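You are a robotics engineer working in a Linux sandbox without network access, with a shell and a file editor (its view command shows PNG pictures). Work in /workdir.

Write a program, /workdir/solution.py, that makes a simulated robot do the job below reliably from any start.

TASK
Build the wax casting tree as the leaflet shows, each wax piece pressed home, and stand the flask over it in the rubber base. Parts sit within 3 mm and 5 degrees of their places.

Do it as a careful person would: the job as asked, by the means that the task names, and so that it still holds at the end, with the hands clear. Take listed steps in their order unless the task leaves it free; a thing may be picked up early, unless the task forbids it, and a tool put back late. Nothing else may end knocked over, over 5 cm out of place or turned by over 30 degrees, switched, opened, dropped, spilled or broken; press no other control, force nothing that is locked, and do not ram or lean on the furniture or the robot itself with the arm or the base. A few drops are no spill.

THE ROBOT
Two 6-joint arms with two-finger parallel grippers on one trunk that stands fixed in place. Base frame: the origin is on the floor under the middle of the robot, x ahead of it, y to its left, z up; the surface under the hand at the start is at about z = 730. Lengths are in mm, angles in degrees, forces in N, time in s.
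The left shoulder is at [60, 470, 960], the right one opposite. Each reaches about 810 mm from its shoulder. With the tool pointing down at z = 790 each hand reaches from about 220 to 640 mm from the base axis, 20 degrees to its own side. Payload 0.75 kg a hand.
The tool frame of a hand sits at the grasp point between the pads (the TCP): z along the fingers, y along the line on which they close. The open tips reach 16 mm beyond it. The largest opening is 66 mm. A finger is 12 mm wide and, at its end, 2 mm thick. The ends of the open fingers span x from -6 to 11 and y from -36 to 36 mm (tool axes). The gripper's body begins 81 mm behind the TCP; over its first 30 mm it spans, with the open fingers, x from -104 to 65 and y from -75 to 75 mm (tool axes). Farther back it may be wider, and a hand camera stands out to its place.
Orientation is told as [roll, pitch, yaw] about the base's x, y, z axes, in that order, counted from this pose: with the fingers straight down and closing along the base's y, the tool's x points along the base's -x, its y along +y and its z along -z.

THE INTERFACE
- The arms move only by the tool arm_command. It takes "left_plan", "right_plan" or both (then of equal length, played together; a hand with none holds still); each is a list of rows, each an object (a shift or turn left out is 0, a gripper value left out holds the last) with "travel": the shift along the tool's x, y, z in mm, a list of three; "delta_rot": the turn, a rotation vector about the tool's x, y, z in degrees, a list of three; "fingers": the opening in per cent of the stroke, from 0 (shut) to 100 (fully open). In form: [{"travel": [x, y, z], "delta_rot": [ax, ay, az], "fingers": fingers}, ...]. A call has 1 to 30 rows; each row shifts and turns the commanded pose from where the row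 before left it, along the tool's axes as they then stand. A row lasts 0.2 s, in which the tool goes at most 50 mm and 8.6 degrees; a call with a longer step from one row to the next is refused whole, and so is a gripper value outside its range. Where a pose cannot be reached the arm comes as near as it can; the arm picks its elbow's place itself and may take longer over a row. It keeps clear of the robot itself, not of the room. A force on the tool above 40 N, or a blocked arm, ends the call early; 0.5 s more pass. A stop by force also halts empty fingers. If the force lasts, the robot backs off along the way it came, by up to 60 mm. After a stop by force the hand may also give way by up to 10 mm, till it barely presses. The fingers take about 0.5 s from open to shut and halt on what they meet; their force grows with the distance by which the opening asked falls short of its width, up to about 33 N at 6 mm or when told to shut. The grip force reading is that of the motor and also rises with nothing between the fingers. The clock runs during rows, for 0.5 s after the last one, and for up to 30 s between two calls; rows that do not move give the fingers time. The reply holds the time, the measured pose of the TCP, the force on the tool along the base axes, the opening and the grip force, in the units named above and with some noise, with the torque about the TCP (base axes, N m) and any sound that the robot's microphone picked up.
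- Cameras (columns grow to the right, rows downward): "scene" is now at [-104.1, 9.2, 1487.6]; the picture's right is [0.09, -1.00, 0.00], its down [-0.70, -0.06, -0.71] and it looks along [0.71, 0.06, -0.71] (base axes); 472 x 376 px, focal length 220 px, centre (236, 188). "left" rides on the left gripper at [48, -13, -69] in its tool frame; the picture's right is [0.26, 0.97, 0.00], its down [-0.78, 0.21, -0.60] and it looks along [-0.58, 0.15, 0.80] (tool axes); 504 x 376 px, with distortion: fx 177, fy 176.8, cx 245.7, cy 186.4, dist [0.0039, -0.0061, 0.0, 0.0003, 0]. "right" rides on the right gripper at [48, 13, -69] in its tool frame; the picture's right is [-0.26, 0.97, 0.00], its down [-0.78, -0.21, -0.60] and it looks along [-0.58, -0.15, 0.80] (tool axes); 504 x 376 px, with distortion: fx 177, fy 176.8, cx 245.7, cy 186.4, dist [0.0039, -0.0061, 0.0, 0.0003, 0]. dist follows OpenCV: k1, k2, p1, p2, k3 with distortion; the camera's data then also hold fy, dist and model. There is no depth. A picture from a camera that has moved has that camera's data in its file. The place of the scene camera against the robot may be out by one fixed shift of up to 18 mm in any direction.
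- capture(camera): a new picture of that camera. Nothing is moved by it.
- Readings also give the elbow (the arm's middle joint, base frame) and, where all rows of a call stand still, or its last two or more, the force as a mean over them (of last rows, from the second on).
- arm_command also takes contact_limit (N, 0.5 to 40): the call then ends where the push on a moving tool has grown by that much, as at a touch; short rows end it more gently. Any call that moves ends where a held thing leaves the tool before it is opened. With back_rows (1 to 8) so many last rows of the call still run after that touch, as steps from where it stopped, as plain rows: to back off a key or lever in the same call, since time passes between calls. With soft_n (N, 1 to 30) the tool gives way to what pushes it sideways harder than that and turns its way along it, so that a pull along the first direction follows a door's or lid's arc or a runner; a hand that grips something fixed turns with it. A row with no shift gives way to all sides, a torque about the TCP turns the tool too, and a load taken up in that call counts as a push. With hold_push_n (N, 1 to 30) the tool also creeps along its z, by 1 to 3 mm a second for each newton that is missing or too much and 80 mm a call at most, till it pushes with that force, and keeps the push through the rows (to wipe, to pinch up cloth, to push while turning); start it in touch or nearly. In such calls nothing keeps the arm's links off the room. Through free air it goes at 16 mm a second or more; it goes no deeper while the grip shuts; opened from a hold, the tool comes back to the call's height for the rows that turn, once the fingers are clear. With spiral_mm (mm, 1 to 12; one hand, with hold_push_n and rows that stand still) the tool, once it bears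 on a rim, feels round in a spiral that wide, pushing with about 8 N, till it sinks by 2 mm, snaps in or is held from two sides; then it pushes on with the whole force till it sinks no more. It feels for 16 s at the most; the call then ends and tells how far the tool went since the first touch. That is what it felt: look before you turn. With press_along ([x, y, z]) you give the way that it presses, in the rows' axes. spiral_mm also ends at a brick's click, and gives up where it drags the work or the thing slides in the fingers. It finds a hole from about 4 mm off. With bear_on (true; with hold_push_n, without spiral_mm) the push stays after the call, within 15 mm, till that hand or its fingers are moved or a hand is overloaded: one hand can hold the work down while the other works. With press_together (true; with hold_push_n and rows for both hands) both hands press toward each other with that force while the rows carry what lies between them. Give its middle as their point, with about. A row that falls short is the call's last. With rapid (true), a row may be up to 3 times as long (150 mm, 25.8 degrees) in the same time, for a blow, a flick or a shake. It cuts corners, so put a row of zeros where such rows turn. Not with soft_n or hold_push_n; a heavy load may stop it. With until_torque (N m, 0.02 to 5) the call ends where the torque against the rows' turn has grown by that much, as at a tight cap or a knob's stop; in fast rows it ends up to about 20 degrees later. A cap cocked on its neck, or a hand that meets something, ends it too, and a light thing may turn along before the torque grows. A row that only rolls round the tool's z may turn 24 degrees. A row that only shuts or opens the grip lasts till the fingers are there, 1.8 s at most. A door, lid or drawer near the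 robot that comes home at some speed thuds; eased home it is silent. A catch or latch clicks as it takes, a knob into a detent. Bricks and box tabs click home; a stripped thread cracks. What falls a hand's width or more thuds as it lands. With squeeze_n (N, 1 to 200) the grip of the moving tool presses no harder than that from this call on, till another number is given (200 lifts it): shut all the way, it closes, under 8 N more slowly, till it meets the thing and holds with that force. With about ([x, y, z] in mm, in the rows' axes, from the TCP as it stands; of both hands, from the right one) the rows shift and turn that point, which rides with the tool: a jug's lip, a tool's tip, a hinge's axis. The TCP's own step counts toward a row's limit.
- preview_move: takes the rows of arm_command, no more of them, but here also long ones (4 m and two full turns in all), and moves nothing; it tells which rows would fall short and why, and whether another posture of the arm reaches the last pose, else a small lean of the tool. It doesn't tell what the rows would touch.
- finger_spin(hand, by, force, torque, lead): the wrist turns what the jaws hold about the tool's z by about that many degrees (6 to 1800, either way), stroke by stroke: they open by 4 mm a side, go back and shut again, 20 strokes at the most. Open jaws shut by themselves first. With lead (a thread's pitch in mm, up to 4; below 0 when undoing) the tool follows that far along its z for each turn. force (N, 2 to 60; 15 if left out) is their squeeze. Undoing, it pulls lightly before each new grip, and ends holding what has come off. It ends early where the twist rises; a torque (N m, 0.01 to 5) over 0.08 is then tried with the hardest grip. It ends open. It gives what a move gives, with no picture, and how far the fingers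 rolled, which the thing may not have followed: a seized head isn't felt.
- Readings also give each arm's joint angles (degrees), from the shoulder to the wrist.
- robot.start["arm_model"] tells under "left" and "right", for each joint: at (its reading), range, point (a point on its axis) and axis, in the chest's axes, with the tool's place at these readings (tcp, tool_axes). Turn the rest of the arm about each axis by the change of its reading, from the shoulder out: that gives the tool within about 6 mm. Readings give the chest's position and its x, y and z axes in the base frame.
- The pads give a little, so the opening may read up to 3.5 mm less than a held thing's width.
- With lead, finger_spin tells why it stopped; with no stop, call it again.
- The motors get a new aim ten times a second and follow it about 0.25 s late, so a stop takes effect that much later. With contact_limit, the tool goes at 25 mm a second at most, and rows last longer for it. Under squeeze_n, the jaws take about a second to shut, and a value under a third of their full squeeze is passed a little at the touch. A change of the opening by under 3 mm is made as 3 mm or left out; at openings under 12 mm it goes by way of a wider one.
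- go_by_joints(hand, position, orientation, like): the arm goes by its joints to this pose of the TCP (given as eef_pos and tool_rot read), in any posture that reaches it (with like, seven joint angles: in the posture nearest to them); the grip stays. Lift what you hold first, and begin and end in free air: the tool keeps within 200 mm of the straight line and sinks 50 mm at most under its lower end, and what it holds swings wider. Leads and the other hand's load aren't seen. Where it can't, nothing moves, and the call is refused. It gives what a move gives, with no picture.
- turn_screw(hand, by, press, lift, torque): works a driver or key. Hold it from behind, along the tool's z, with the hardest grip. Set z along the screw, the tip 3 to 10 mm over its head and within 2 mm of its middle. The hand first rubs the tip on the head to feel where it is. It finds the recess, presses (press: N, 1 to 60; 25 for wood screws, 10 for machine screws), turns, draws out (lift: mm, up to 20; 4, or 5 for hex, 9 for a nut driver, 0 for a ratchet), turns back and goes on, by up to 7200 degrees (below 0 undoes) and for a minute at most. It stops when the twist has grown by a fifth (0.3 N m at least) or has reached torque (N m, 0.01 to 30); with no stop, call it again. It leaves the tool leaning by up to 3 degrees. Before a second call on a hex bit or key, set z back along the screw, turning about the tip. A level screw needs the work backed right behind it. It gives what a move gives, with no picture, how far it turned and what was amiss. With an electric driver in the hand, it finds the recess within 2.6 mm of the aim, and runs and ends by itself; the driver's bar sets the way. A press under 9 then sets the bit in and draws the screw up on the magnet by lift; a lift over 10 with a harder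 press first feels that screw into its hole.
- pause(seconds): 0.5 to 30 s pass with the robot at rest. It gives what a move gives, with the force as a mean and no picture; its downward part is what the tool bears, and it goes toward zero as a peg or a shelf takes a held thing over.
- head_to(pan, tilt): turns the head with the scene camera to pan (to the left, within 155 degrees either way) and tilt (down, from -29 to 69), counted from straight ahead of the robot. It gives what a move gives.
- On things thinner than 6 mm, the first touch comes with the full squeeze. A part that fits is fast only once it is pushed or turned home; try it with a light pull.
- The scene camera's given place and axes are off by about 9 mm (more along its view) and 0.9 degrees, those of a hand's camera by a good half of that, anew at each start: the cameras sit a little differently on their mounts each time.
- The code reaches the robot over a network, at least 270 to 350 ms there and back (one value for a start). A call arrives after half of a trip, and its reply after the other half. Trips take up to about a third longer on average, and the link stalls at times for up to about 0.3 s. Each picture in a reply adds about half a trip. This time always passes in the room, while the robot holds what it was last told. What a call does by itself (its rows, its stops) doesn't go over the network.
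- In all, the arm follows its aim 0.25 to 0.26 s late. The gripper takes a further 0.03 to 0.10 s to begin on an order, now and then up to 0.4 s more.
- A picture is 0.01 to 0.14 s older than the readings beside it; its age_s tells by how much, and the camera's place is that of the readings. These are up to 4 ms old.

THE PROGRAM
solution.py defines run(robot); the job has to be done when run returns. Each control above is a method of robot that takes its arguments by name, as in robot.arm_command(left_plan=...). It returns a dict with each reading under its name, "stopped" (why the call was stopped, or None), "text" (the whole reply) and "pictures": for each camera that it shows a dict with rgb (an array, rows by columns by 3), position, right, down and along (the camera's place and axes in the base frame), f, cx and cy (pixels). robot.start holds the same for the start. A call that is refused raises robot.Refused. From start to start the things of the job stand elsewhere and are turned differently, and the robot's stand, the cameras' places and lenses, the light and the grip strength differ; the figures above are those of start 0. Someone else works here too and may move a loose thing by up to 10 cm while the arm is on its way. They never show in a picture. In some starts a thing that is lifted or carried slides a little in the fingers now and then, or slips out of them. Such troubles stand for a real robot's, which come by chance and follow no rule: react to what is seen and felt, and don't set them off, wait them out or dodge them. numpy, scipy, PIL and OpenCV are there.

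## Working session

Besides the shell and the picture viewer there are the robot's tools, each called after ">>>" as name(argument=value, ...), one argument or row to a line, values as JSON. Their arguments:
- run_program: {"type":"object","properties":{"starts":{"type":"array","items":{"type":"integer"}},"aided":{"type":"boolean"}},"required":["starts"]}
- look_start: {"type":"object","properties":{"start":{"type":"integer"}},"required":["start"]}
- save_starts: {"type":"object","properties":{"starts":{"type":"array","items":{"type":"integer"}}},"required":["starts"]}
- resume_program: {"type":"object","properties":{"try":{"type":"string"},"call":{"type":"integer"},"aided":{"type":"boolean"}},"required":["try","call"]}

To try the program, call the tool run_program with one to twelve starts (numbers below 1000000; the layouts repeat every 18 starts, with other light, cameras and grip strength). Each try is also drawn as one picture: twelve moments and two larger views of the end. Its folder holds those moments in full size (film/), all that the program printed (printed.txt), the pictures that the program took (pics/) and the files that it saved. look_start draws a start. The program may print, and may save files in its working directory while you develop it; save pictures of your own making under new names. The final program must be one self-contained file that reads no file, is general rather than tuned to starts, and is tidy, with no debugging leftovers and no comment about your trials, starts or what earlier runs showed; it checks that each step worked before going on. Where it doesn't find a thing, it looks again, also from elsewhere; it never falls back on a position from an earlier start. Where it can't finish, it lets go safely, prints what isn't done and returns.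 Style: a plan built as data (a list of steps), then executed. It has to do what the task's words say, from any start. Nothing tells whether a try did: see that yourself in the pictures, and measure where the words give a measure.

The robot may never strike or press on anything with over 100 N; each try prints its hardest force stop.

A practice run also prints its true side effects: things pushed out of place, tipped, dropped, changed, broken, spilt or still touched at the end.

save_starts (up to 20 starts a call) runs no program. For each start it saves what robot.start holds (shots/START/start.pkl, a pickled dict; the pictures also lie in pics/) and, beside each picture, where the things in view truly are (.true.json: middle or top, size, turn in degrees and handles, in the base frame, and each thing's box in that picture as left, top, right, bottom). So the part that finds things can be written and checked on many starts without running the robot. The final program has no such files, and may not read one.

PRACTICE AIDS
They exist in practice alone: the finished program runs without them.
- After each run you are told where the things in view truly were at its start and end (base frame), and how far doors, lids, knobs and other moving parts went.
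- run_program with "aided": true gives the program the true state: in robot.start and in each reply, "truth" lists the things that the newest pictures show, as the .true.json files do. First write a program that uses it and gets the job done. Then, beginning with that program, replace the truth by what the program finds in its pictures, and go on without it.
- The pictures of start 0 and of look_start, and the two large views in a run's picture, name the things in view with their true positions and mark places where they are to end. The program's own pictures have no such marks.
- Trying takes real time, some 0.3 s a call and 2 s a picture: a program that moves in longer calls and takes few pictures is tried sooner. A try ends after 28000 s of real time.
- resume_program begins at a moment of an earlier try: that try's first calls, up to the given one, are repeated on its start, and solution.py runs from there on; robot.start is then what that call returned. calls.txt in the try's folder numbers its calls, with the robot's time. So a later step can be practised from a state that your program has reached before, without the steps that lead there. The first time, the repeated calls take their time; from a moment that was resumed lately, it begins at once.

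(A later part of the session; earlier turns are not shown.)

View /workdir/v/a.png

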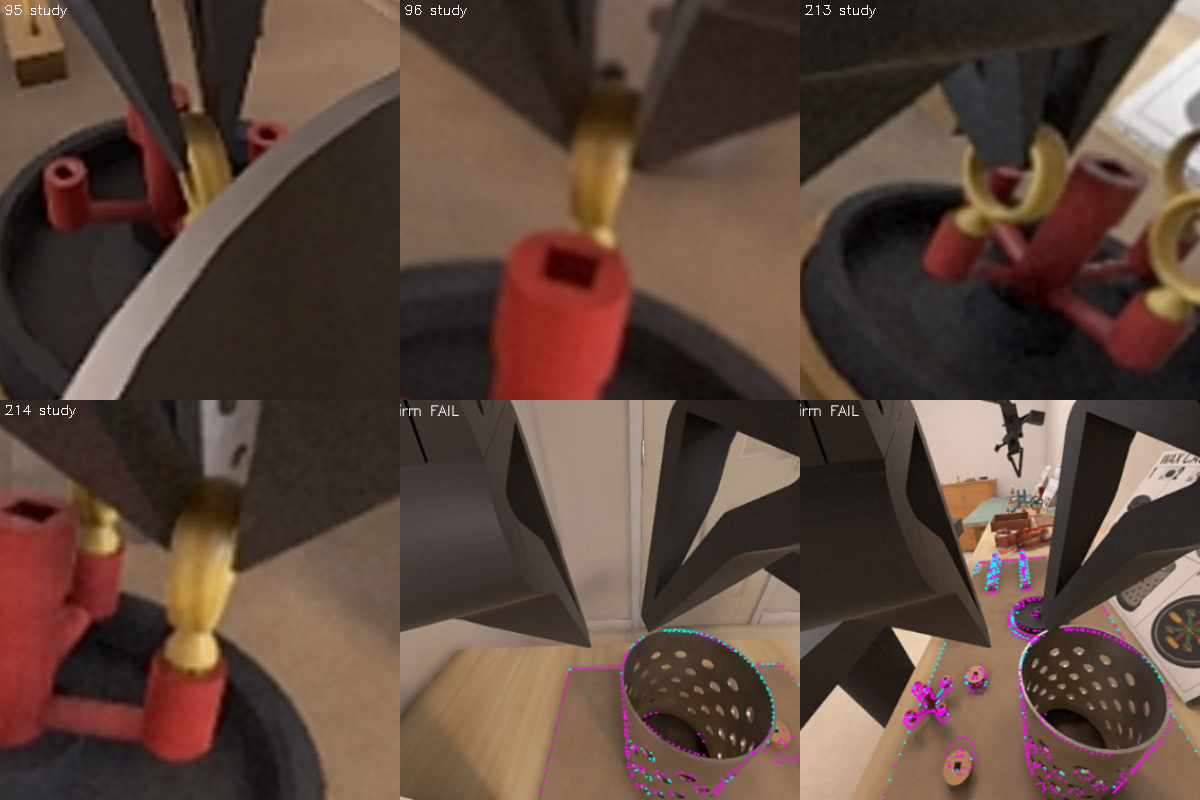

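```bash
cd /workdir; ls; wc -l src/*; cat mk.sh; cat src/a_geometry* src/b_models*
```

```text
ba.py
dev.py
e1.py
e2.py
e3.py
e4.py
e5.py
e6.py
env.py
fake.py
fing.pkl
fits12.pkl
fits30.pkl
kin.py
kit0.py
lib0.py
lib1.py
mk.sh
o1.txt
o2.txt
pics
runs
sf.py
shots
show.py
solution.py
src
st
start0
t1.pkl
t1.py
t10.py
t11.py
t12.py
t13.py
t14.py
t15.py
t16.py
t17.py
t18.py
t19.py
t2.pkl
t2.py
t20.py
t21.py
t22.py
t23.py
t24.py
t25.py
t3.py
t30.py
t31.py
t32.py
t33.py
t34.py
t35.py
t36.py
t4.py
t40.py
t41.py
t42.py
t42b.py
t43.py
t44.py
t45.py
t46.py
t47.py
t48.py
t49.py
t5.py
t6.py
t7.py
t8.py
t9.py
tools.py
v
vis.py
x1.py
x10.py
x11.py
x12.py
x2.py
x3.py
x4.py
x5.py
x6.py
x7.py
x8.py
x9.py
xk.py
xk_old.py
xt.py
  204 src/a_geometry.py
   84 src/b_models.py
   93 src/c_belief.py
  222 src/d_vision.py
  327 src/e_arm.py
   59 src/f_world.py
  129 src/g_motion.py
  234 src/h_search.py
  179 src/i_grasp.py
  193 src/j_handle.py
   75 src/k_job.py
 1799 total
#!/bin/bash
# usage: mk.sh [experiment.py]  -> solution.py with the dev wrapper ; mk.sh final -> clean
cd /workdir
if [ "$1" = final ]; then cat src/*.py > solution.py; else cat src/*.py xk.py $1 dev.py > solution.py; fi
python3 -c "import ast;ast.parse(open('solution.py').read())" && wc -l solution.py
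"""Builds the wax casting tree and stands the flask over it.

Every thing is a solid model whose outline is fitted to the camera pictures. One Kalman filter
holds the places of the things together with the errors of the arms and of the cameras.
Lengths are in mm and joint angles in degrees.
"""
import functools
import itertools

import cv2
import numpy as np
from scipy.linalg import block_diag
from scipy.spatial import ConvexHull
from scipy.spatial.distance import cdist
from scipy.spatial.transform import Rotation

# ------------------------------------------------------------------------------------ geometry

EX, EY, EZ = np.eye(3)
DEG = np.pi / 180


class Trouble(Exception):
    """A step could not be done."""


def unit(v):
    return v / np.maximum(np.linalg.norm(v, axis=-1, keepdims=True), 1e-12)


def skew(v):
    return np.array([[0, -v[2], v[1]], [v[2], 0, -v[0]], [-v[1], v[0], 0]])


def turn(vector):
    """The rotation matrix of a rotation vector in radians."""
    angle = max(np.linalg.norm(vector), 1e-12)
    K = skew(np.asarray(vector) / angle)
    return np.eye(3) + np.sin(angle) * K + (1 - np.cos(angle)) * K @ K


def pose(R=np.eye(3), p=(0, 0, 0)):
    T = np.eye(4)
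    T[:3, :3], T[:3, 3] = R, p
    return T


def shift(x=0, y=0, z=0):
    return pose(p=(x, y, z))


def spin(degrees, axis=EZ):
    return pose(turn(axis * degrees * DEG))


def inverse(T):
    return pose(T[:3, :3].T, -T[:3, :3].T @ T[:3, 3])


def carry(T, points):
    return np.asarray(points) @ T[:3, :3].T + T[:3, 3]


def twist(x):
    return pose(turn(x[3:]), x[:3])


def untwist(T):
    return np.r_[T[:3, 3], Rotation.from_matrix(T[:3, :3]).as_rotvec()]


def adjoint(T):
    R = T[:3, :3]
    return np.block([[R, skew(T[:3, 3]) @ R], [np.zeros((3, 3)), R]])


def between(A, B, share):
    return A @ twist(share * untwist(inverse(A) @ B))


def heading(T):
    return np.arctan2(T[1, 0], T[0, 0]) / DEG


def angle_between(a, b):
    return np.arccos(np.clip(unit(a) @ unit(b), -1, 1)) / DEG


def wrap(angle, period=360):
    return (angle + period / 2) % period - period / 2


def spread(mm, degrees):
    """Six standard deviations of a pose; each argument is one number or three."""
    return np.r_[np.ones(3) * mm, np.ones(3) * degrees * DEG]


def box(*ranges):
    return np.array(list(itertools.product(*ranges)), float)


def circle(radius, sides):
    t = np.arange(sides + 1) * 2 * np.pi / sides
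    return radius * (1 + (np.pi / sides) ** 2 / 3) * np.c_[np.cos(t), np.sin(t)]


def rod(a, b, radius, end_radius=None, sides=16):
    a, b = np.array(a, float), np.array(b, float)
    along = unit(b - a)
    across = unit(np.cross(along, EY if abs(along[1]) < 0.9 else EX))
    rim = circle(1, sides)[1:] @ [across, np.cross(along, across)]
    return np.vstack([a + radius * rim, b + (end_radius or radius) * rim])


def post(x, y, low, high, radius, end_radius=None, sides=16):
    return rod([x, y, low], [x, y, high], radius, end_radius, sides)


def lathe(section, sides):
    """The convex pieces of a ring whose section is given as (radius, z) corners."""
    rims = np.array([np.c_[circle(r, sides), np.full(sides + 1, z)] for r, z in section])
    return [rims[:, i:i + 2].reshape(-1, 3) for i in range(sides)]


def tube(inner, outer, low, high, sides=36):
    return lathe(list(itertools.product((inner, outer), (low, high))), sides)


def loft(sections):
    return [np.vstack(pair) for pair in zip(sections, sections[1:])]


class Shape:
    """A solid made of convex parts, given as (material, list of corner arrays) pairs."""

    def __init__(self, *groups):
        self.parts = [corners for _, parts in groups for corners in parts]
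        self.material = np.array([material for material, parts in groups for _ in parts])
        planes, balls, edges = [], [], []
        for number, corners in enumerate(self.parts):
            hull = ConvexHull(corners)
            normals = hull.equations[:, :3]
            planes.append(hull.equations[np.unique(hull.equations.round(4) + 0.0, axis=0, return_index=True)[1]])
            middle = (corners.min(0) + corners.max(0)) / 2
            balls.append([*middle, np.linalg.norm(corners - middle, axis=1).max()])
            edges += [[*corners[face[i - 1]], *corners[face[i - 2]], *normals[f], *normals[other], number]
                      for f, face in enumerate(hull.simplices) for i, other in enumerate(hull.neighbors[f])
                      if other > f and normals[f] @ normals[other] < 0.99999]
        most = max(map(len, planes))
        self.planes = np.array([np.vstack([p, np.tile(p[0], (most - len(p), 1))]) for p in planes])
        self.balls, self.edges = np.array(balls), np.array(edges)
        self.corners = np.vstack(self.parts)
        self.middle, self.half = (self.corners.min(0) + self.corners.max(0)) / 2, np.ptp(self.corners, axis=0) / 2
        self.radius = np.linalg.norm(self.corners - self.middle, axis=1).max()
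        cells = np.round(self.corners / (2 + self.radius / 12))
        self.probes = self.corners[np.unique(cells + 0.0, axis=0, return_index=True)[1]]

    def cast(self, eye, rays):
        """Distance, material and surface normal where each ray first meets the solid."""
        offset, radius = self.balls[:, :3] - eye, self.balls[:, 3]
        along = rays @ offset.T
        ray, part = np.nonzero(((offset ** 2).sum(1) - along ** 2 < radius ** 2) & (along > -radius))
        slope = np.einsum("nfj,nj->nf", self.planes[part, :, :3], rays[ray])
        slope[np.abs(slope) < 1e-9] = 1e-9
        cross = -(self.planes @ np.r_[eye, 1])[part] / slope
        entries = np.where(slope < 0, cross, -1e9)
        entry = entries.max(1)
        hit = np.flatnonzero((entry > 0) & (entry < np.where(slope > 0, cross, 1e9).min(1)))
        hit = hit[np.argsort(-entry[hit])]
        return ray[hit], entry[hit], self.material[part[hit]], self.planes[part[hit], entries[hit].argmax(1), :3]

    def outline(self, eye, step):
        """Points on the outline and the creases, a given angle apart, with their outward normals."""
        a, b, first, second = np.split(self.edges[:, :12], 4, axis=1)
        front, other = ((eye - a) * first).sum(1) > 0, ((eye - a) * second).sum(1) > 0
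        keep = (front != other) | (front & ((first * second).sum(1) < 0.5))
        a, b, outward, part = a[keep], b[keep], (first + second)[keep], self.edges[keep, 12].astype(int)
        length = np.linalg.norm(unit(a - eye) - unit(b - eye), axis=1) / step
        ends = np.r_[0, np.cumsum(length)]
        at = np.arange(0.5, ends[-1])
        i = np.searchsorted(ends, at) - 1
        points = a[i] + ((at - ends[i]) / length[i])[:, None] * (b - a)[i]
        normals = unit(np.cross((b - a)[i], points - eye))
        normals *= np.sign((normals * outward[i]).sum(1) + 1e-9)[:, None]
        return points, normals, self.material[part[i]]

    def filling(self, step):
        """A grid of points that fills the solid."""
        grid = self.middle + box(*[np.arange(step / 2 - half, half, step) for half in self.half])
        return grid[np.any([(grid @ p[:, :3].T + p[:, 3]).max(1) < 0 for p in self.planes], axis=0)]

    def clearance(self, points, radii, within):
        """A lower bound of the distance between the solid and a set of balls."""
        near = (np.abs(points - self.middle) - self.half).max(1) - radii < within
        if not near.any():
            return within
        points, radii = points[near], radii[near]
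        rough = np.linalg.norm(points[:, None] - self.balls[:, :3], axis=2) - self.balls[:, 3]
        i, part = np.nonzero(rough - radii[:, None] < within)
        planes = self.planes[part]
        distance = (np.einsum("nfj,nj->nf", planes[..., :3], points[i]) + planes[..., 3]).max(1)
        return (np.maximum(distance, rough[i, part]) - radii[i]).min(initial=within)


# -------------------------------------------------------------------------------------- models

ROOM, TABLE, BOARD, WOOD, YELLOW, RED, GREEN, RUBBER, STEEL, HOLE, FINGER, ROBOT = range(12)
# How each material looks beside the board: log(R/G), log(G/B) and a share of log brightness.
LOOKS = np.array([[-0.15, -0.15, 0.2], [-0.05, 0.1, 0.25], [0, 0, 0], [0.15, 0.2, 0.1], [0.05, 0.7, 0.15],
                  [0.9, -0.15, -0.1], [-0.9, 0.25, 0.05], [-0.25, -0.25, -0.35], [-0.08, -0.08, -0.15],
                  [0, 0, -0.7], [-0.25, -0.25, -0.35], [-0.25, -0.25, -0.35]])

PEG = 9.0
BOSS_TOP, BASE_FLOOR, RACK_TOP = 22.0, 10.0, 14.0
RED_TOP, RED_CUP_TOP, GREEN_TOP, GREEN_CUP_TOP = 45.5, 29.2, 53.5, 40.3
RED_CUPS = [(27, 0), (0, 27), (-27, 0), (0, -27)]
GREEN_CUPS = [(17.7, 17.7), (-17.7, 17.7), (-17.7, -17.7), (17.7, -17.7)]
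RACKS = {"ring": [(-110, y) for y in (290, 240, 190, 140)],
         "leaf": [(-20, y) for y in (290, 240, 190, 140)],
         "fan": [(70, 190)]}
LOOSE = ("red", "green", "flask")
PUCKS = [(-105, -135), (-105, -225)]
FLASK_RADIUS, FLASK_HEIGHT = 44.5, 140.0
FLASK_HOLES = [(angle + 15 * (row % 2), 30 + 20 * row) for row in range(5) for angle in range(0, 360, 30)]


def round_hole(x, y, z):
    return post(x, y, z - 0.1, z + 0.05, 2.2, sides=12)


def square_hole(x, y, z):
    return box((x - 3.1, x + 3.1), (y - 3.1, y + 3.1), (z - 0.1, z + 0.05))


def tier(colour, trunk, hole, cups, cup_top):
    low = cup_top - 12.3
    return Shape((colour, [box((-2.7, 2.7), (-2.7, 2.7), (0, PEG)), *trunk]),
                 (colour, [post(x, y, low, cup_top, 5.1) for x, y in cups]),
                 (colour, [rod([0, 0, low - 4.9], [x, y, low + 0.5], 2.3, sides=8) for x, y in cups]),
                 (HOLE, [hole] + [round_hole(x, y, cup_top) for x, y in cups]))


def flat_piece(sections):
    stem = [post(0, 0, 0, PEG, 2, sides=12), post(0, 0, PEG, 14, 3.6, 1.7, sides=12)]
    return Shape((YELLOW, stem + loft(sections)))


def blade(widths):
    return flat_piece([box((-1.9, 1.9), (-width, width), (z,)) for z, width in widths])


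def band():
    return flat_piece([np.array([[side * share * (2.85 + 0.85 * z), radius * y, 25 + radius * z] for side in (-1, 1)
                                 for radius, share in ((9.3, 0.7), (10.2, 1), (11.05, 0.65))]) for y, z in circle(1, 20)])


def finger(side, grow=0.0):
    """One finger in the tool's frame, with the jaws shut."""
    sections = [(16 + grow, -1.2, 7.9, 1.1), (-20, -13.6, 15.4, 17.1), (-38, -19.6, 19.2, 24.4),
                (-48, -23, 28.1, 25.4), (-54, -25, 27.8, 26), (-60, -23.5, 23.2, 27.9), (-81, -17, 17, 26)]
    parts = loft([box((far - grow, near + grow), side * np.array([1.55 - 0.09 * z - grow, back + grow]), (z,))
                  for z, far, near, back in sections])
    return Shape((ROBOT if grow else FINGER, parts[:2]), (ROBOT, parts[2:]))


SHAPES = {
    "board": Shape((BOARD, [box((-180, 140), (-330, 330), (-9, 0))]),
                   (WOOD, [box((x - 11, x + 11), (120, 310), (0, RACK_TOP)) for (x, _), *_ in RACKS.values()]),
                   (WOOD, tube(52.6, 59.9, 0, 6) + [post(x, y, 0, RACK_TOP, 14) for x, y in PUCKS]),
                   (HOLE, [round_hole(x, y, RACK_TOP) for holes in RACKS.values() for x, y in holes]),
                   (HOLE, [square_hole(x, y, RACK_TOP) for x, y in PUCKS])),
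    "base": Shape((RUBBER, tube(45, 52, 0, 20) + [post(0, 0, 0, BASE_FLOOR, 48), post(0, 0, 0, BOSS_TOP, 12)]),
                  (HOLE, [square_hole(0, 0, BOSS_TOP)])),
    "red": tier(RED, [post(0, 0, PEG, RED_TOP, 5.9), post(0, 0, 34, RED_TOP, 6.95)],
                square_hole(0, 0, RED_TOP), RED_CUPS, RED_CUP_TOP),
    "green": tier(GREEN, [post(0, 0, PEG, GREEN_TOP, 5.9)], round_hole(0, 0, GREEN_TOP), GREEN_CUPS, GREEN_CUP_TOP),
    "ring": band(),
    "leaf": blade([(13, 1.3), (16, 3.1), (20, 6), (25, 7.7), (30, 7.3), (35, 5.6), (39, 3.1), (42.7, 0.4)]),
    "fan": blade([(13, 1.8), (18, 2.5), (24, 4.7), (30, 8.3), (35, 11.1), (38, 8.7), (40.4, 2.2)]),
    "flask": Shape((STEEL, tube(FLASK_RADIUS - 1.5, FLASK_RADIUS, 0, FLASK_HEIGHT)),
                   (HOLE, [carry(spin(angle), rod([FLASK_RADIUS, 0, z], [FLASK_RADIUS + 0.15, 0, z], 5, sides=10))
                           for angle, z in FLASK_HOLES])),
    "table": Shape((TABLE, [box((-215, 330), (-370, 900), (-40, -9))])),
    "leaflet": Shape((ROOM, [np.vstack([box((150, 230), (-330, 330), (-9,)), box((200, 230), (-330, 330), (265,))])])),
    "platform": Shape((ROBOT, [box((-300, 203), (-630, 630), (755, 835))])),
}
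```

```bash
cd /workdir; cat src/c_belief* src/d_vision*
```

```text
# -------------------------------------------------------------------------------------- belief

class Belief:
    """The covariance of all that is uncertain. Each node owns some entries of the error state."""

    def __init__(self):
        self.nodes, self.P = [], np.zeros((0, 0))

    def add(self, node, sigma):
        self.nodes.append(node)
        self.P = block_diag(self.P, np.diag(sigma ** 2))
        return slice(len(self.P) - len(sigma), len(self.P))

    def root(self):
        values, vectors = np.linalg.eigh(self.P)
        return vectors * np.sqrt(np.maximum(values, 0))

    def correct(self, x, P):
        for node in self.nodes:
            node.absorb(x[node.slot])
        self.P = (P + P.T) / 2

    def measure(self, H, error, sigma):
        gain = self.P @ H.T @ np.linalg.inv(H @ self.P @ H.T + np.diag(sigma ** 2))
        self.correct(gain @ error, self.P - gain @ H @ self.P)


class Frame:
    """A pose on a parent frame; with sigma it is uncertain and part of the belief."""

    def __init__(self, belief, parent, T, sigma=None):
        self.belief, self.parent, self.T = belief, parent, T
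        self.slot = None if sigma is None else belief.add(self, sigma)

    def absorb(self, x):
        self.T = self.T @ twist(x)

    def world(self, x=None):
        T = self.T if x is None or self.slot is None else self.T @ twist(x[self.slot])
        return self.parent.world(x) @ T if self.parent else T

    @property
    def position(self):
        return self.world()[:3, 3]

    def jacobian(self):
        """The twist of this frame, in the world's axes, for each entry of the error state."""
        J = self.parent.jacobian() if self.parent else np.zeros((6, len(self.belief.P)))
        if self.slot is not None:
            J[:, self.slot] += adjoint(self.world())
        return J

    def doubt(self, other):
        """The standard deviations of this frame's pose against another frame."""
        J = adjoint(inverse(self.world())) @ (self.jacobian() - other.jacobian())
        return np.sqrt(np.diag(J @ self.belief.P @ J.T))

    def loosen(self, sigma, at=np.eye(4)):
        """Allows for an unknown movement, told in the axes of the local pose `at`."""
        A = adjoint(at) * sigma
        self.belief.P[self.slot, self.slot] += A @ A.T

    def reset(self, parent, T, sigma, at=np.eye(4)):
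        self.parent, self.T = parent, T
        self.belief.P[self.slot, :] = self.belief.P[:, self.slot] = 0
        self.loosen(sigma, at)

    def attach(self, parent):
        """Hands the frame over to another parent without moving it."""
        T, F = self.world(), np.eye(len(self.belief.P))
        F[self.slot] = adjoint(inverse(T)) @ (self.jacobian() - parent.jacobian())
        self.belief.P = F @ self.belief.P @ F.T
        self.parent, self.T = parent, inverse(parent.world()) @ T

    def pin(self, T, sigma, at=np.eye(4)):
        """Takes the pose on the parent to be T, as firmly as sigma says in the axes of `at`."""
        H = np.zeros((6, len(self.belief.P)))
        H[:, self.slot] = adjoint(inverse(at))
        self.belief.measure(H, untwist(inverse(self.T @ at) @ T @ at), sigma)


class Body(Frame):
    def __init__(self, belief, name, shape, parent, T, sigma=None):
        super().__init__(belief, parent, T, sigma)
        self.name, self.shape = name, shape
        self.support = self.samples = self.misses = 0
        self.grip = self.seat = None

    @property
    def middle(self):
        return carry(self.world(), self.shape.middle)


# -------------------------------------------------------------------------------------- vision

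def first_hits(bodies, poses, eye, rays):
    """Distance, material and normal of the first surface along each ray."""
    distance, material, normal = np.full(len(rays), 1e9), np.full(len(rays), ROOM), np.zeros_like(rays)
    for body, T in zip(bodies, poses):
        offset, radius = carry(T, body.shape.middle) - eye, body.shape.radius
        near = np.flatnonzero(offset @ offset - (rays @ offset) ** 2 < radius ** 2)
        if len(near):
            ray, far, stuff, facing = body.shape.cast(carry(inverse(T), eye), rays[near] @ T[:3, :3])
            closer = far < distance[near[ray]]
            i = near[ray[closer]]
            distance[i], material[i], normal[i] = far[closer], stuff[closer], facing[closer] @ T[:3, :3].T
    return distance, material, normal


class Outline:
    """The visible edge points of one body, in its own frame, with the change of look across each."""

    def __init__(self, body, points, normals, contrast):
        self.body, self.points, self.normals, self.contrast = body, points, normals, contrast


class View:
    """A picture, taken by a camera whose pose is a frame of the belief."""

    def __init__(self, picture, camera):
        self.camera, self.rgb = camera, picture["rgb"]
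        self.focal = np.array([picture["f"], picture.get("fy", picture["f"])])
        self.centre = np.array([picture["cx"], picture["cy"]])
        self.distortion = np.array(picture.get("dist", np.zeros(5)), float)
        self.size = np.array(self.rgb.shape[1::-1])
        self.colour = cv2.GaussianBlur(self.rgb.astype(np.float32), (0, 0), 0.6)
        r, g, b = np.log(self.colour + 8).transpose(2, 0, 1)
        self.looks = {0: np.dstack([r - g, g - b, (r + g) * 0.175])}
        self.noise = max(1.5, np.median(np.linalg.norm(self.colour[:, 2:] - self.colour[:, :-2], axis=2)) / 2)

    def pixels(self, points):
        """Projects points given in the camera's frame."""
        x, y = np.moveaxis(points[..., :2] / np.maximum(points[..., 2:], 1e-3), -1, 0)
        k1, k2, p1, p2, k3 = self.distortion
        r = np.minimum(x * x + y * y, 4)
        g = 1 + r * (k1 + r * (k2 + r * k3))
        bent = [x * g + 2 * p1 * x * y + p2 * (r + 2 * x * x), y * g + 2 * p2 * x * y + p1 * (r + 2 * y * y)]
        return np.stack(bent, -1) * self.focal + self.centre

    def project(self, points):
        return self.pixels(carry(inverse(self.camera.world()), points))

    def rays(self, pixels):
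        plain = (np.reshape(pixels, (-1, 1, 2)) - self.centre) / self.focal
        plain = cv2.undistortPoints(plain, np.eye(3), self.distortion)[:, 0]
        return unit(np.c_[plain, np.ones(len(plain))]) @ self.camera.world()[:3, :3].T

    def inside(self, pixels, margin=4):
        return ((pixels >= margin) & (pixels < self.size - margin)).all(-1)

    def look(self, blur):
        if blur not in self.looks:
            self.looks[blur] = cv2.GaussianBlur(self.looks[0], (0, 0), blur)
        return self.looks[blur]

    @staticmethod
    def at(image, pixels):
        """The image's values at an array of pixels of any shape."""
        count, depth = pixels.size // 2, image.shape[2:]
        rows = np.zeros((count // 500 + 1, 500, 2), np.float32)
        rows.reshape(-1, 2)[:count] = pixels.reshape(-1, 2)
        values = cv2.remap(image, rows, None, cv2.INTER_LINEAR, borderMode=cv2.BORDER_REPLICATE)
        return values.reshape(-1, *depth)[:count].reshape(*pixels.shape[:-1], *depth)

    def outlines(self, wanted, scene, x=None):
        camera = self.camera.world(x)
        eye, poses, found = camera[:3, 3], [body.world(x) for body in scene], []
        for body in wanted:
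            T = body.world(x)
            step = 1.5 if body.shape.radius < 50 else 3.5
            points, normals, inner = body.shape.outline(carry(inverse(T), eye), step / self.focal[0])
            seen = carry(inverse(camera) @ T, points)
            keep = (seen[:, 2] > 15) & self.inside(self.pixels(seen))
            found.append((points[keep], normals[keep], inner[keep], T))
        sight = np.vstack([carry(T, points) - eye for points, _, _, T in found])
        side = np.vstack([normals @ T[:3, :3].T for _, normals, _, T in found]) / self.focal[0]
        inner = np.concatenate([item[2] for item in found])
        far, rays = np.linalg.norm(sight, axis=1), unit(sight)
        hits = first_hits(scene, poses, eye, unit(np.vstack([rays, rays - side, rays + 1.5 * side])))
        distance, material, normal = (a.reshape(3, len(rays), *a.shape[1:]) for a in hits)
        crease = np.isin(inner, (WOOD, BOARD, RUBBER)) & ((normal[1] * normal[2]).sum(1) < 0.5)
        visible = (distance[0] > far - 0.3) & (material[1] == inner) & ((material[2] != inner) | crease)
        visible &= (distance[2] > far * 0.95 - 3) & (material[2] != ROBOT) & (inner != ROBOT)
        contrast = LOOKS[inner] - LOOKS[material[2]]
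        cuts = np.cumsum([len(item[0]) for item in found])[:-1]
        return [Outline(body, points[ok], normals[ok], change[ok]) for body, (points, normals, _, _), ok, change
                in zip(wanted, found, np.split(visible, cuts), np.split(contrast, cuts)) if ok.sum() >= 8]

    def linearize(self, outline, T):
        """Pixels, outward directions and pixel shifts per twist of an outline at pose T in the camera."""
        seen = carry(T, outline.points)
        pixels = self.pixels(seen)
        slopes = np.stack([self.pixels(seen + 0.01 * axis) - pixels for axis in T[:3, :3].T], -1) / 0.01
        along = np.cross(outline.normals, unit(seen) @ T[:3, :3])
        across = unit(np.einsum("nij,nj->ni", slopes, along))[:, ::-1] * [1, -1]
        across *= np.sign(np.einsum("ni,nij,nj->n", across, slopes, outline.normals))[:, None]
        return pixels, across, np.concatenate([slopes, np.cross(outline.points[:, None], slopes)], -1)

    def agreement(self, pixels, across, contrast, blur):
        """How well the picture changes across edge points as their materials lead one to expect."""
        image, step = self.look(blur), across * max(1.3, 1.2 * blur)
        change = self.at(image, pixels - step) - self.at(image, pixels + step)
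        return (change * contrast).sum(-1) / np.maximum((contrast ** 2).sum(-1), 0.05) ** 0.75

    def edges(self, pixels, across, contrast, reach):
        """The distance from each point to the nearest fitting edge, and that edge's worth."""
        steps = np.arange(-np.ceil(reach) - 1, np.ceil(reach) + 1.1, 0.5)
        line, along = pixels[:, None] + across[:, None] * steps[:, None], across[:, None, ::-1] * [0.7, -0.7]
        profile = sum(self.at(self.colour, line + k * along) for k in (-1, 0, 1)) / 3
        slope = np.linalg.norm(profile[:, 2:] - profile[:, :-2], axis=2)
        before, peak, after = slope[:, :-2], slope[:, 1:-1], slope[:, 2:]
        fitting = np.clip(self.agreement(line[:, 2:-2], across[:, None], contrast[:, None], 0) / 0.2, 0, 1)
        fitting[~contrast.any(1)] = 0.5
        worth = fitting * np.clip(peak / self.noise / 3 - 0.2, 0, 1) * (peak >= before) * (peak > after)
        rank = worth * np.sqrt(peak) * np.exp(-0.5 * (steps[2:-2] / reach) ** 2)
        best = np.arange(len(pixels)), rank.argmax(1)
        bend = np.minimum(before - 2 * peak + after, -1e-6)[best]
        return steps[2:-2][best[1]] + np.clip(0.25 * (before - after)[best] / bend, -0.5, 0.5), worth[best]

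    def scan(self, frame, bodies, scene, poses):
        """How well the picture shows the bodies, for each of several poses of the frame they stand on."""
        outlines = self.outlines(bodies, scene)
        local = [inverse(frame.world()) @ outline.body.world() for outline in outlines]
        points = np.vstack([carry(T, outline.points) for outline, T in zip(outlines, local)])
        normals = np.vstack([outline.normals @ T[:3, :3].T for outline, T in zip(outlines, local)])
        contrast, scores = np.vstack([outline.contrast for outline in outlines]), []
        points, normals, contrast = points[::2], normals[::2], contrast[::2]
        for batch in np.array_split(poses, len(poses) // 1000 + 1):
            pixels, beside = (self.project(p @ batch[:, :3, :3].transpose(0, 2, 1) + batch[:, None, :3, 3])
                              for p in (points, points + normals))
            fitting = self.agreement(pixels, unit(beside - pixels), contrast, 1)
            scores.append((np.clip(fitting * 2.5, -0.3, 1) * self.inside(pixels, 0)).mean(1))
        return np.concatenate(scores)

    def search(self, outlines, gains, rng):
        """A coarse search among the likely states for the one that puts the outlines on edges."""
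        rows = []
        for outline, gain in zip(outlines, gains):
            pixels, across, shifts = self.linearize(outline, inverse(self.camera.world()) @ outline.body.world())
            usable = np.flatnonzero(outline.contrast.any(1))
            pick = usable[::1 + len(usable) // int(4 * np.sqrt(len(usable)) + 1)]
            rows.append((pixels[pick], across[pick], outline.contrast[pick], shifts[pick] @ gain))
        pixels, across, contrast, shifts = map(np.concatenate, zip(*rows))
        if len(pixels) < 8:
            return np.zeros(shifts.shape[2])
        flat = shifts.reshape(-1, shifts.shape[2])
        power, axes = np.linalg.eigh(flat.T @ flat / len(pixels))
        size, axes = np.sqrt(power[power > 0.1]), axes[:, power > 0.1]
        if size.max(initial=0) < 1:
            return np.zeros(shifts.shape[2])
        shifts = (flat @ axes).T.astype(np.float32)
        states = rng.standard_normal((1500, len(size))) * 1.3
        for blur in [b for b in (6, 4, 4, 3, 2, 2) if b < size.max()] + [1, 1, 0, 0]:
            states[0] = 0
            moved = pixels + (states @ shifts).reshape(len(states), -1, 2)
            score = (np.clip(self.agreement(moved, across, contrast, blur) * 2.5, -0.3, 1) * self.inside(moved, 0))
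            best = states[np.argsort((states ** 2).sum(1) - score.mean(1) * 150)[:25]]
            jitter = rng.standard_normal((500, len(size))) * np.minimum(0.6, max(blur, 0.7) * 0.6 / size)
            states = np.vstack([best[:1], best, best[rng.integers(25, size=500)] + jitter * rng.random((500, 1))])
        return axes @ best[0]

    def fit(self, wanted, scene, rng, needed=()):
        """Updates the belief from this picture; nothing changes unless the needed bodies are found."""
        belief = self.camera.belief
        count = len(belief.P)
        for body in wanted:
            body.support = body.samples = 0
        outlines = self.outlines(wanted, scene)
        if not outlines:
            return not needed
        root, own = belief.root(), self.camera.jacobian()
        gains = {body: adjoint(inverse(body.world())) @ (body.jacobian() - own) @ root for body in wanted}
        state = self.search(outlines, [gains[o.body] for o in outlines], rng)
        slack = {body: np.zeros(7) for body in wanted}
        for round_, reach in enumerate((3.5, 3, 2.5, 2, 1.5, 1.5, 1.5)):
            x = root @ state
            if round_ in (0, 3):
                outlines = self.outlines(wanted, scene, x)
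            camera, terms = inverse(self.camera.world(x)), []
            H, g = np.eye(count), -state
            for outline in outlines:
                body = outline.body
                term = self.evidence(outline, camera @ body.world(x), slack[body], reach)
                if round_ < 3 or body.support > 0.25:
                    terms.append((body, *term))
            for body, A, b, floor in terms:
                ease = A[:6] @ np.linalg.inv(A + np.diag(floor ** -2))
                H += gains[body].T @ (A[:6, :6] - ease @ A[:, :6]) @ gains[body]
                g = g + gains[body].T @ (b[:6] - ease @ b)
            step = np.linalg.solve(H, g)
            state = state + step
            for body, A, b, floor in terms:
                slack[body] = np.linalg.solve(A + np.diag(floor ** -2), b - A[:, :6] @ gains[body] @ step)
        self.surprise = state @ state
        if any(body.support < 0.4 for body in needed):
            return False
        belief.correct(root @ state, root @ np.linalg.solve(H, root.T))
        return True

    def evidence(self, outline, T, slack, reach):
        """Normal equations for a body's twist and for a swelling of its outline, with their noise floor."""
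        body = outline.body
        pixels, across, shifts = self.linearize(outline, T)
        J = np.c_[np.einsum("ni,nij->nj", across, shifts), outline.contrast.any(1)]
        expected = J @ slack
        error, worth = self.edges(pixels + across * expected[:, None], across, outline.contrast, reach)
        weight = worth / (1 + (error / (0.6 * reach)) ** 2) ** 2
        body.samples = outline.contrast.any(1).sum()
        body.support = (worth * (np.abs(error) < 1))[outline.contrast.any(1)].sum() / max(body.samples, 1)
        weight *= min(1, np.sqrt(100 / len(weight))) / 0.6 ** 2
        distance = np.linalg.norm(carry(T, outline.points), axis=1).mean()
        floor = np.r_[spread(distance * 6e-4, 0.15 if body.shape.radius < 50 else 0.03), 0.2]
        return J.T @ (J * weight[:, None]), J.T @ (weight * (error + expected)), floor
```

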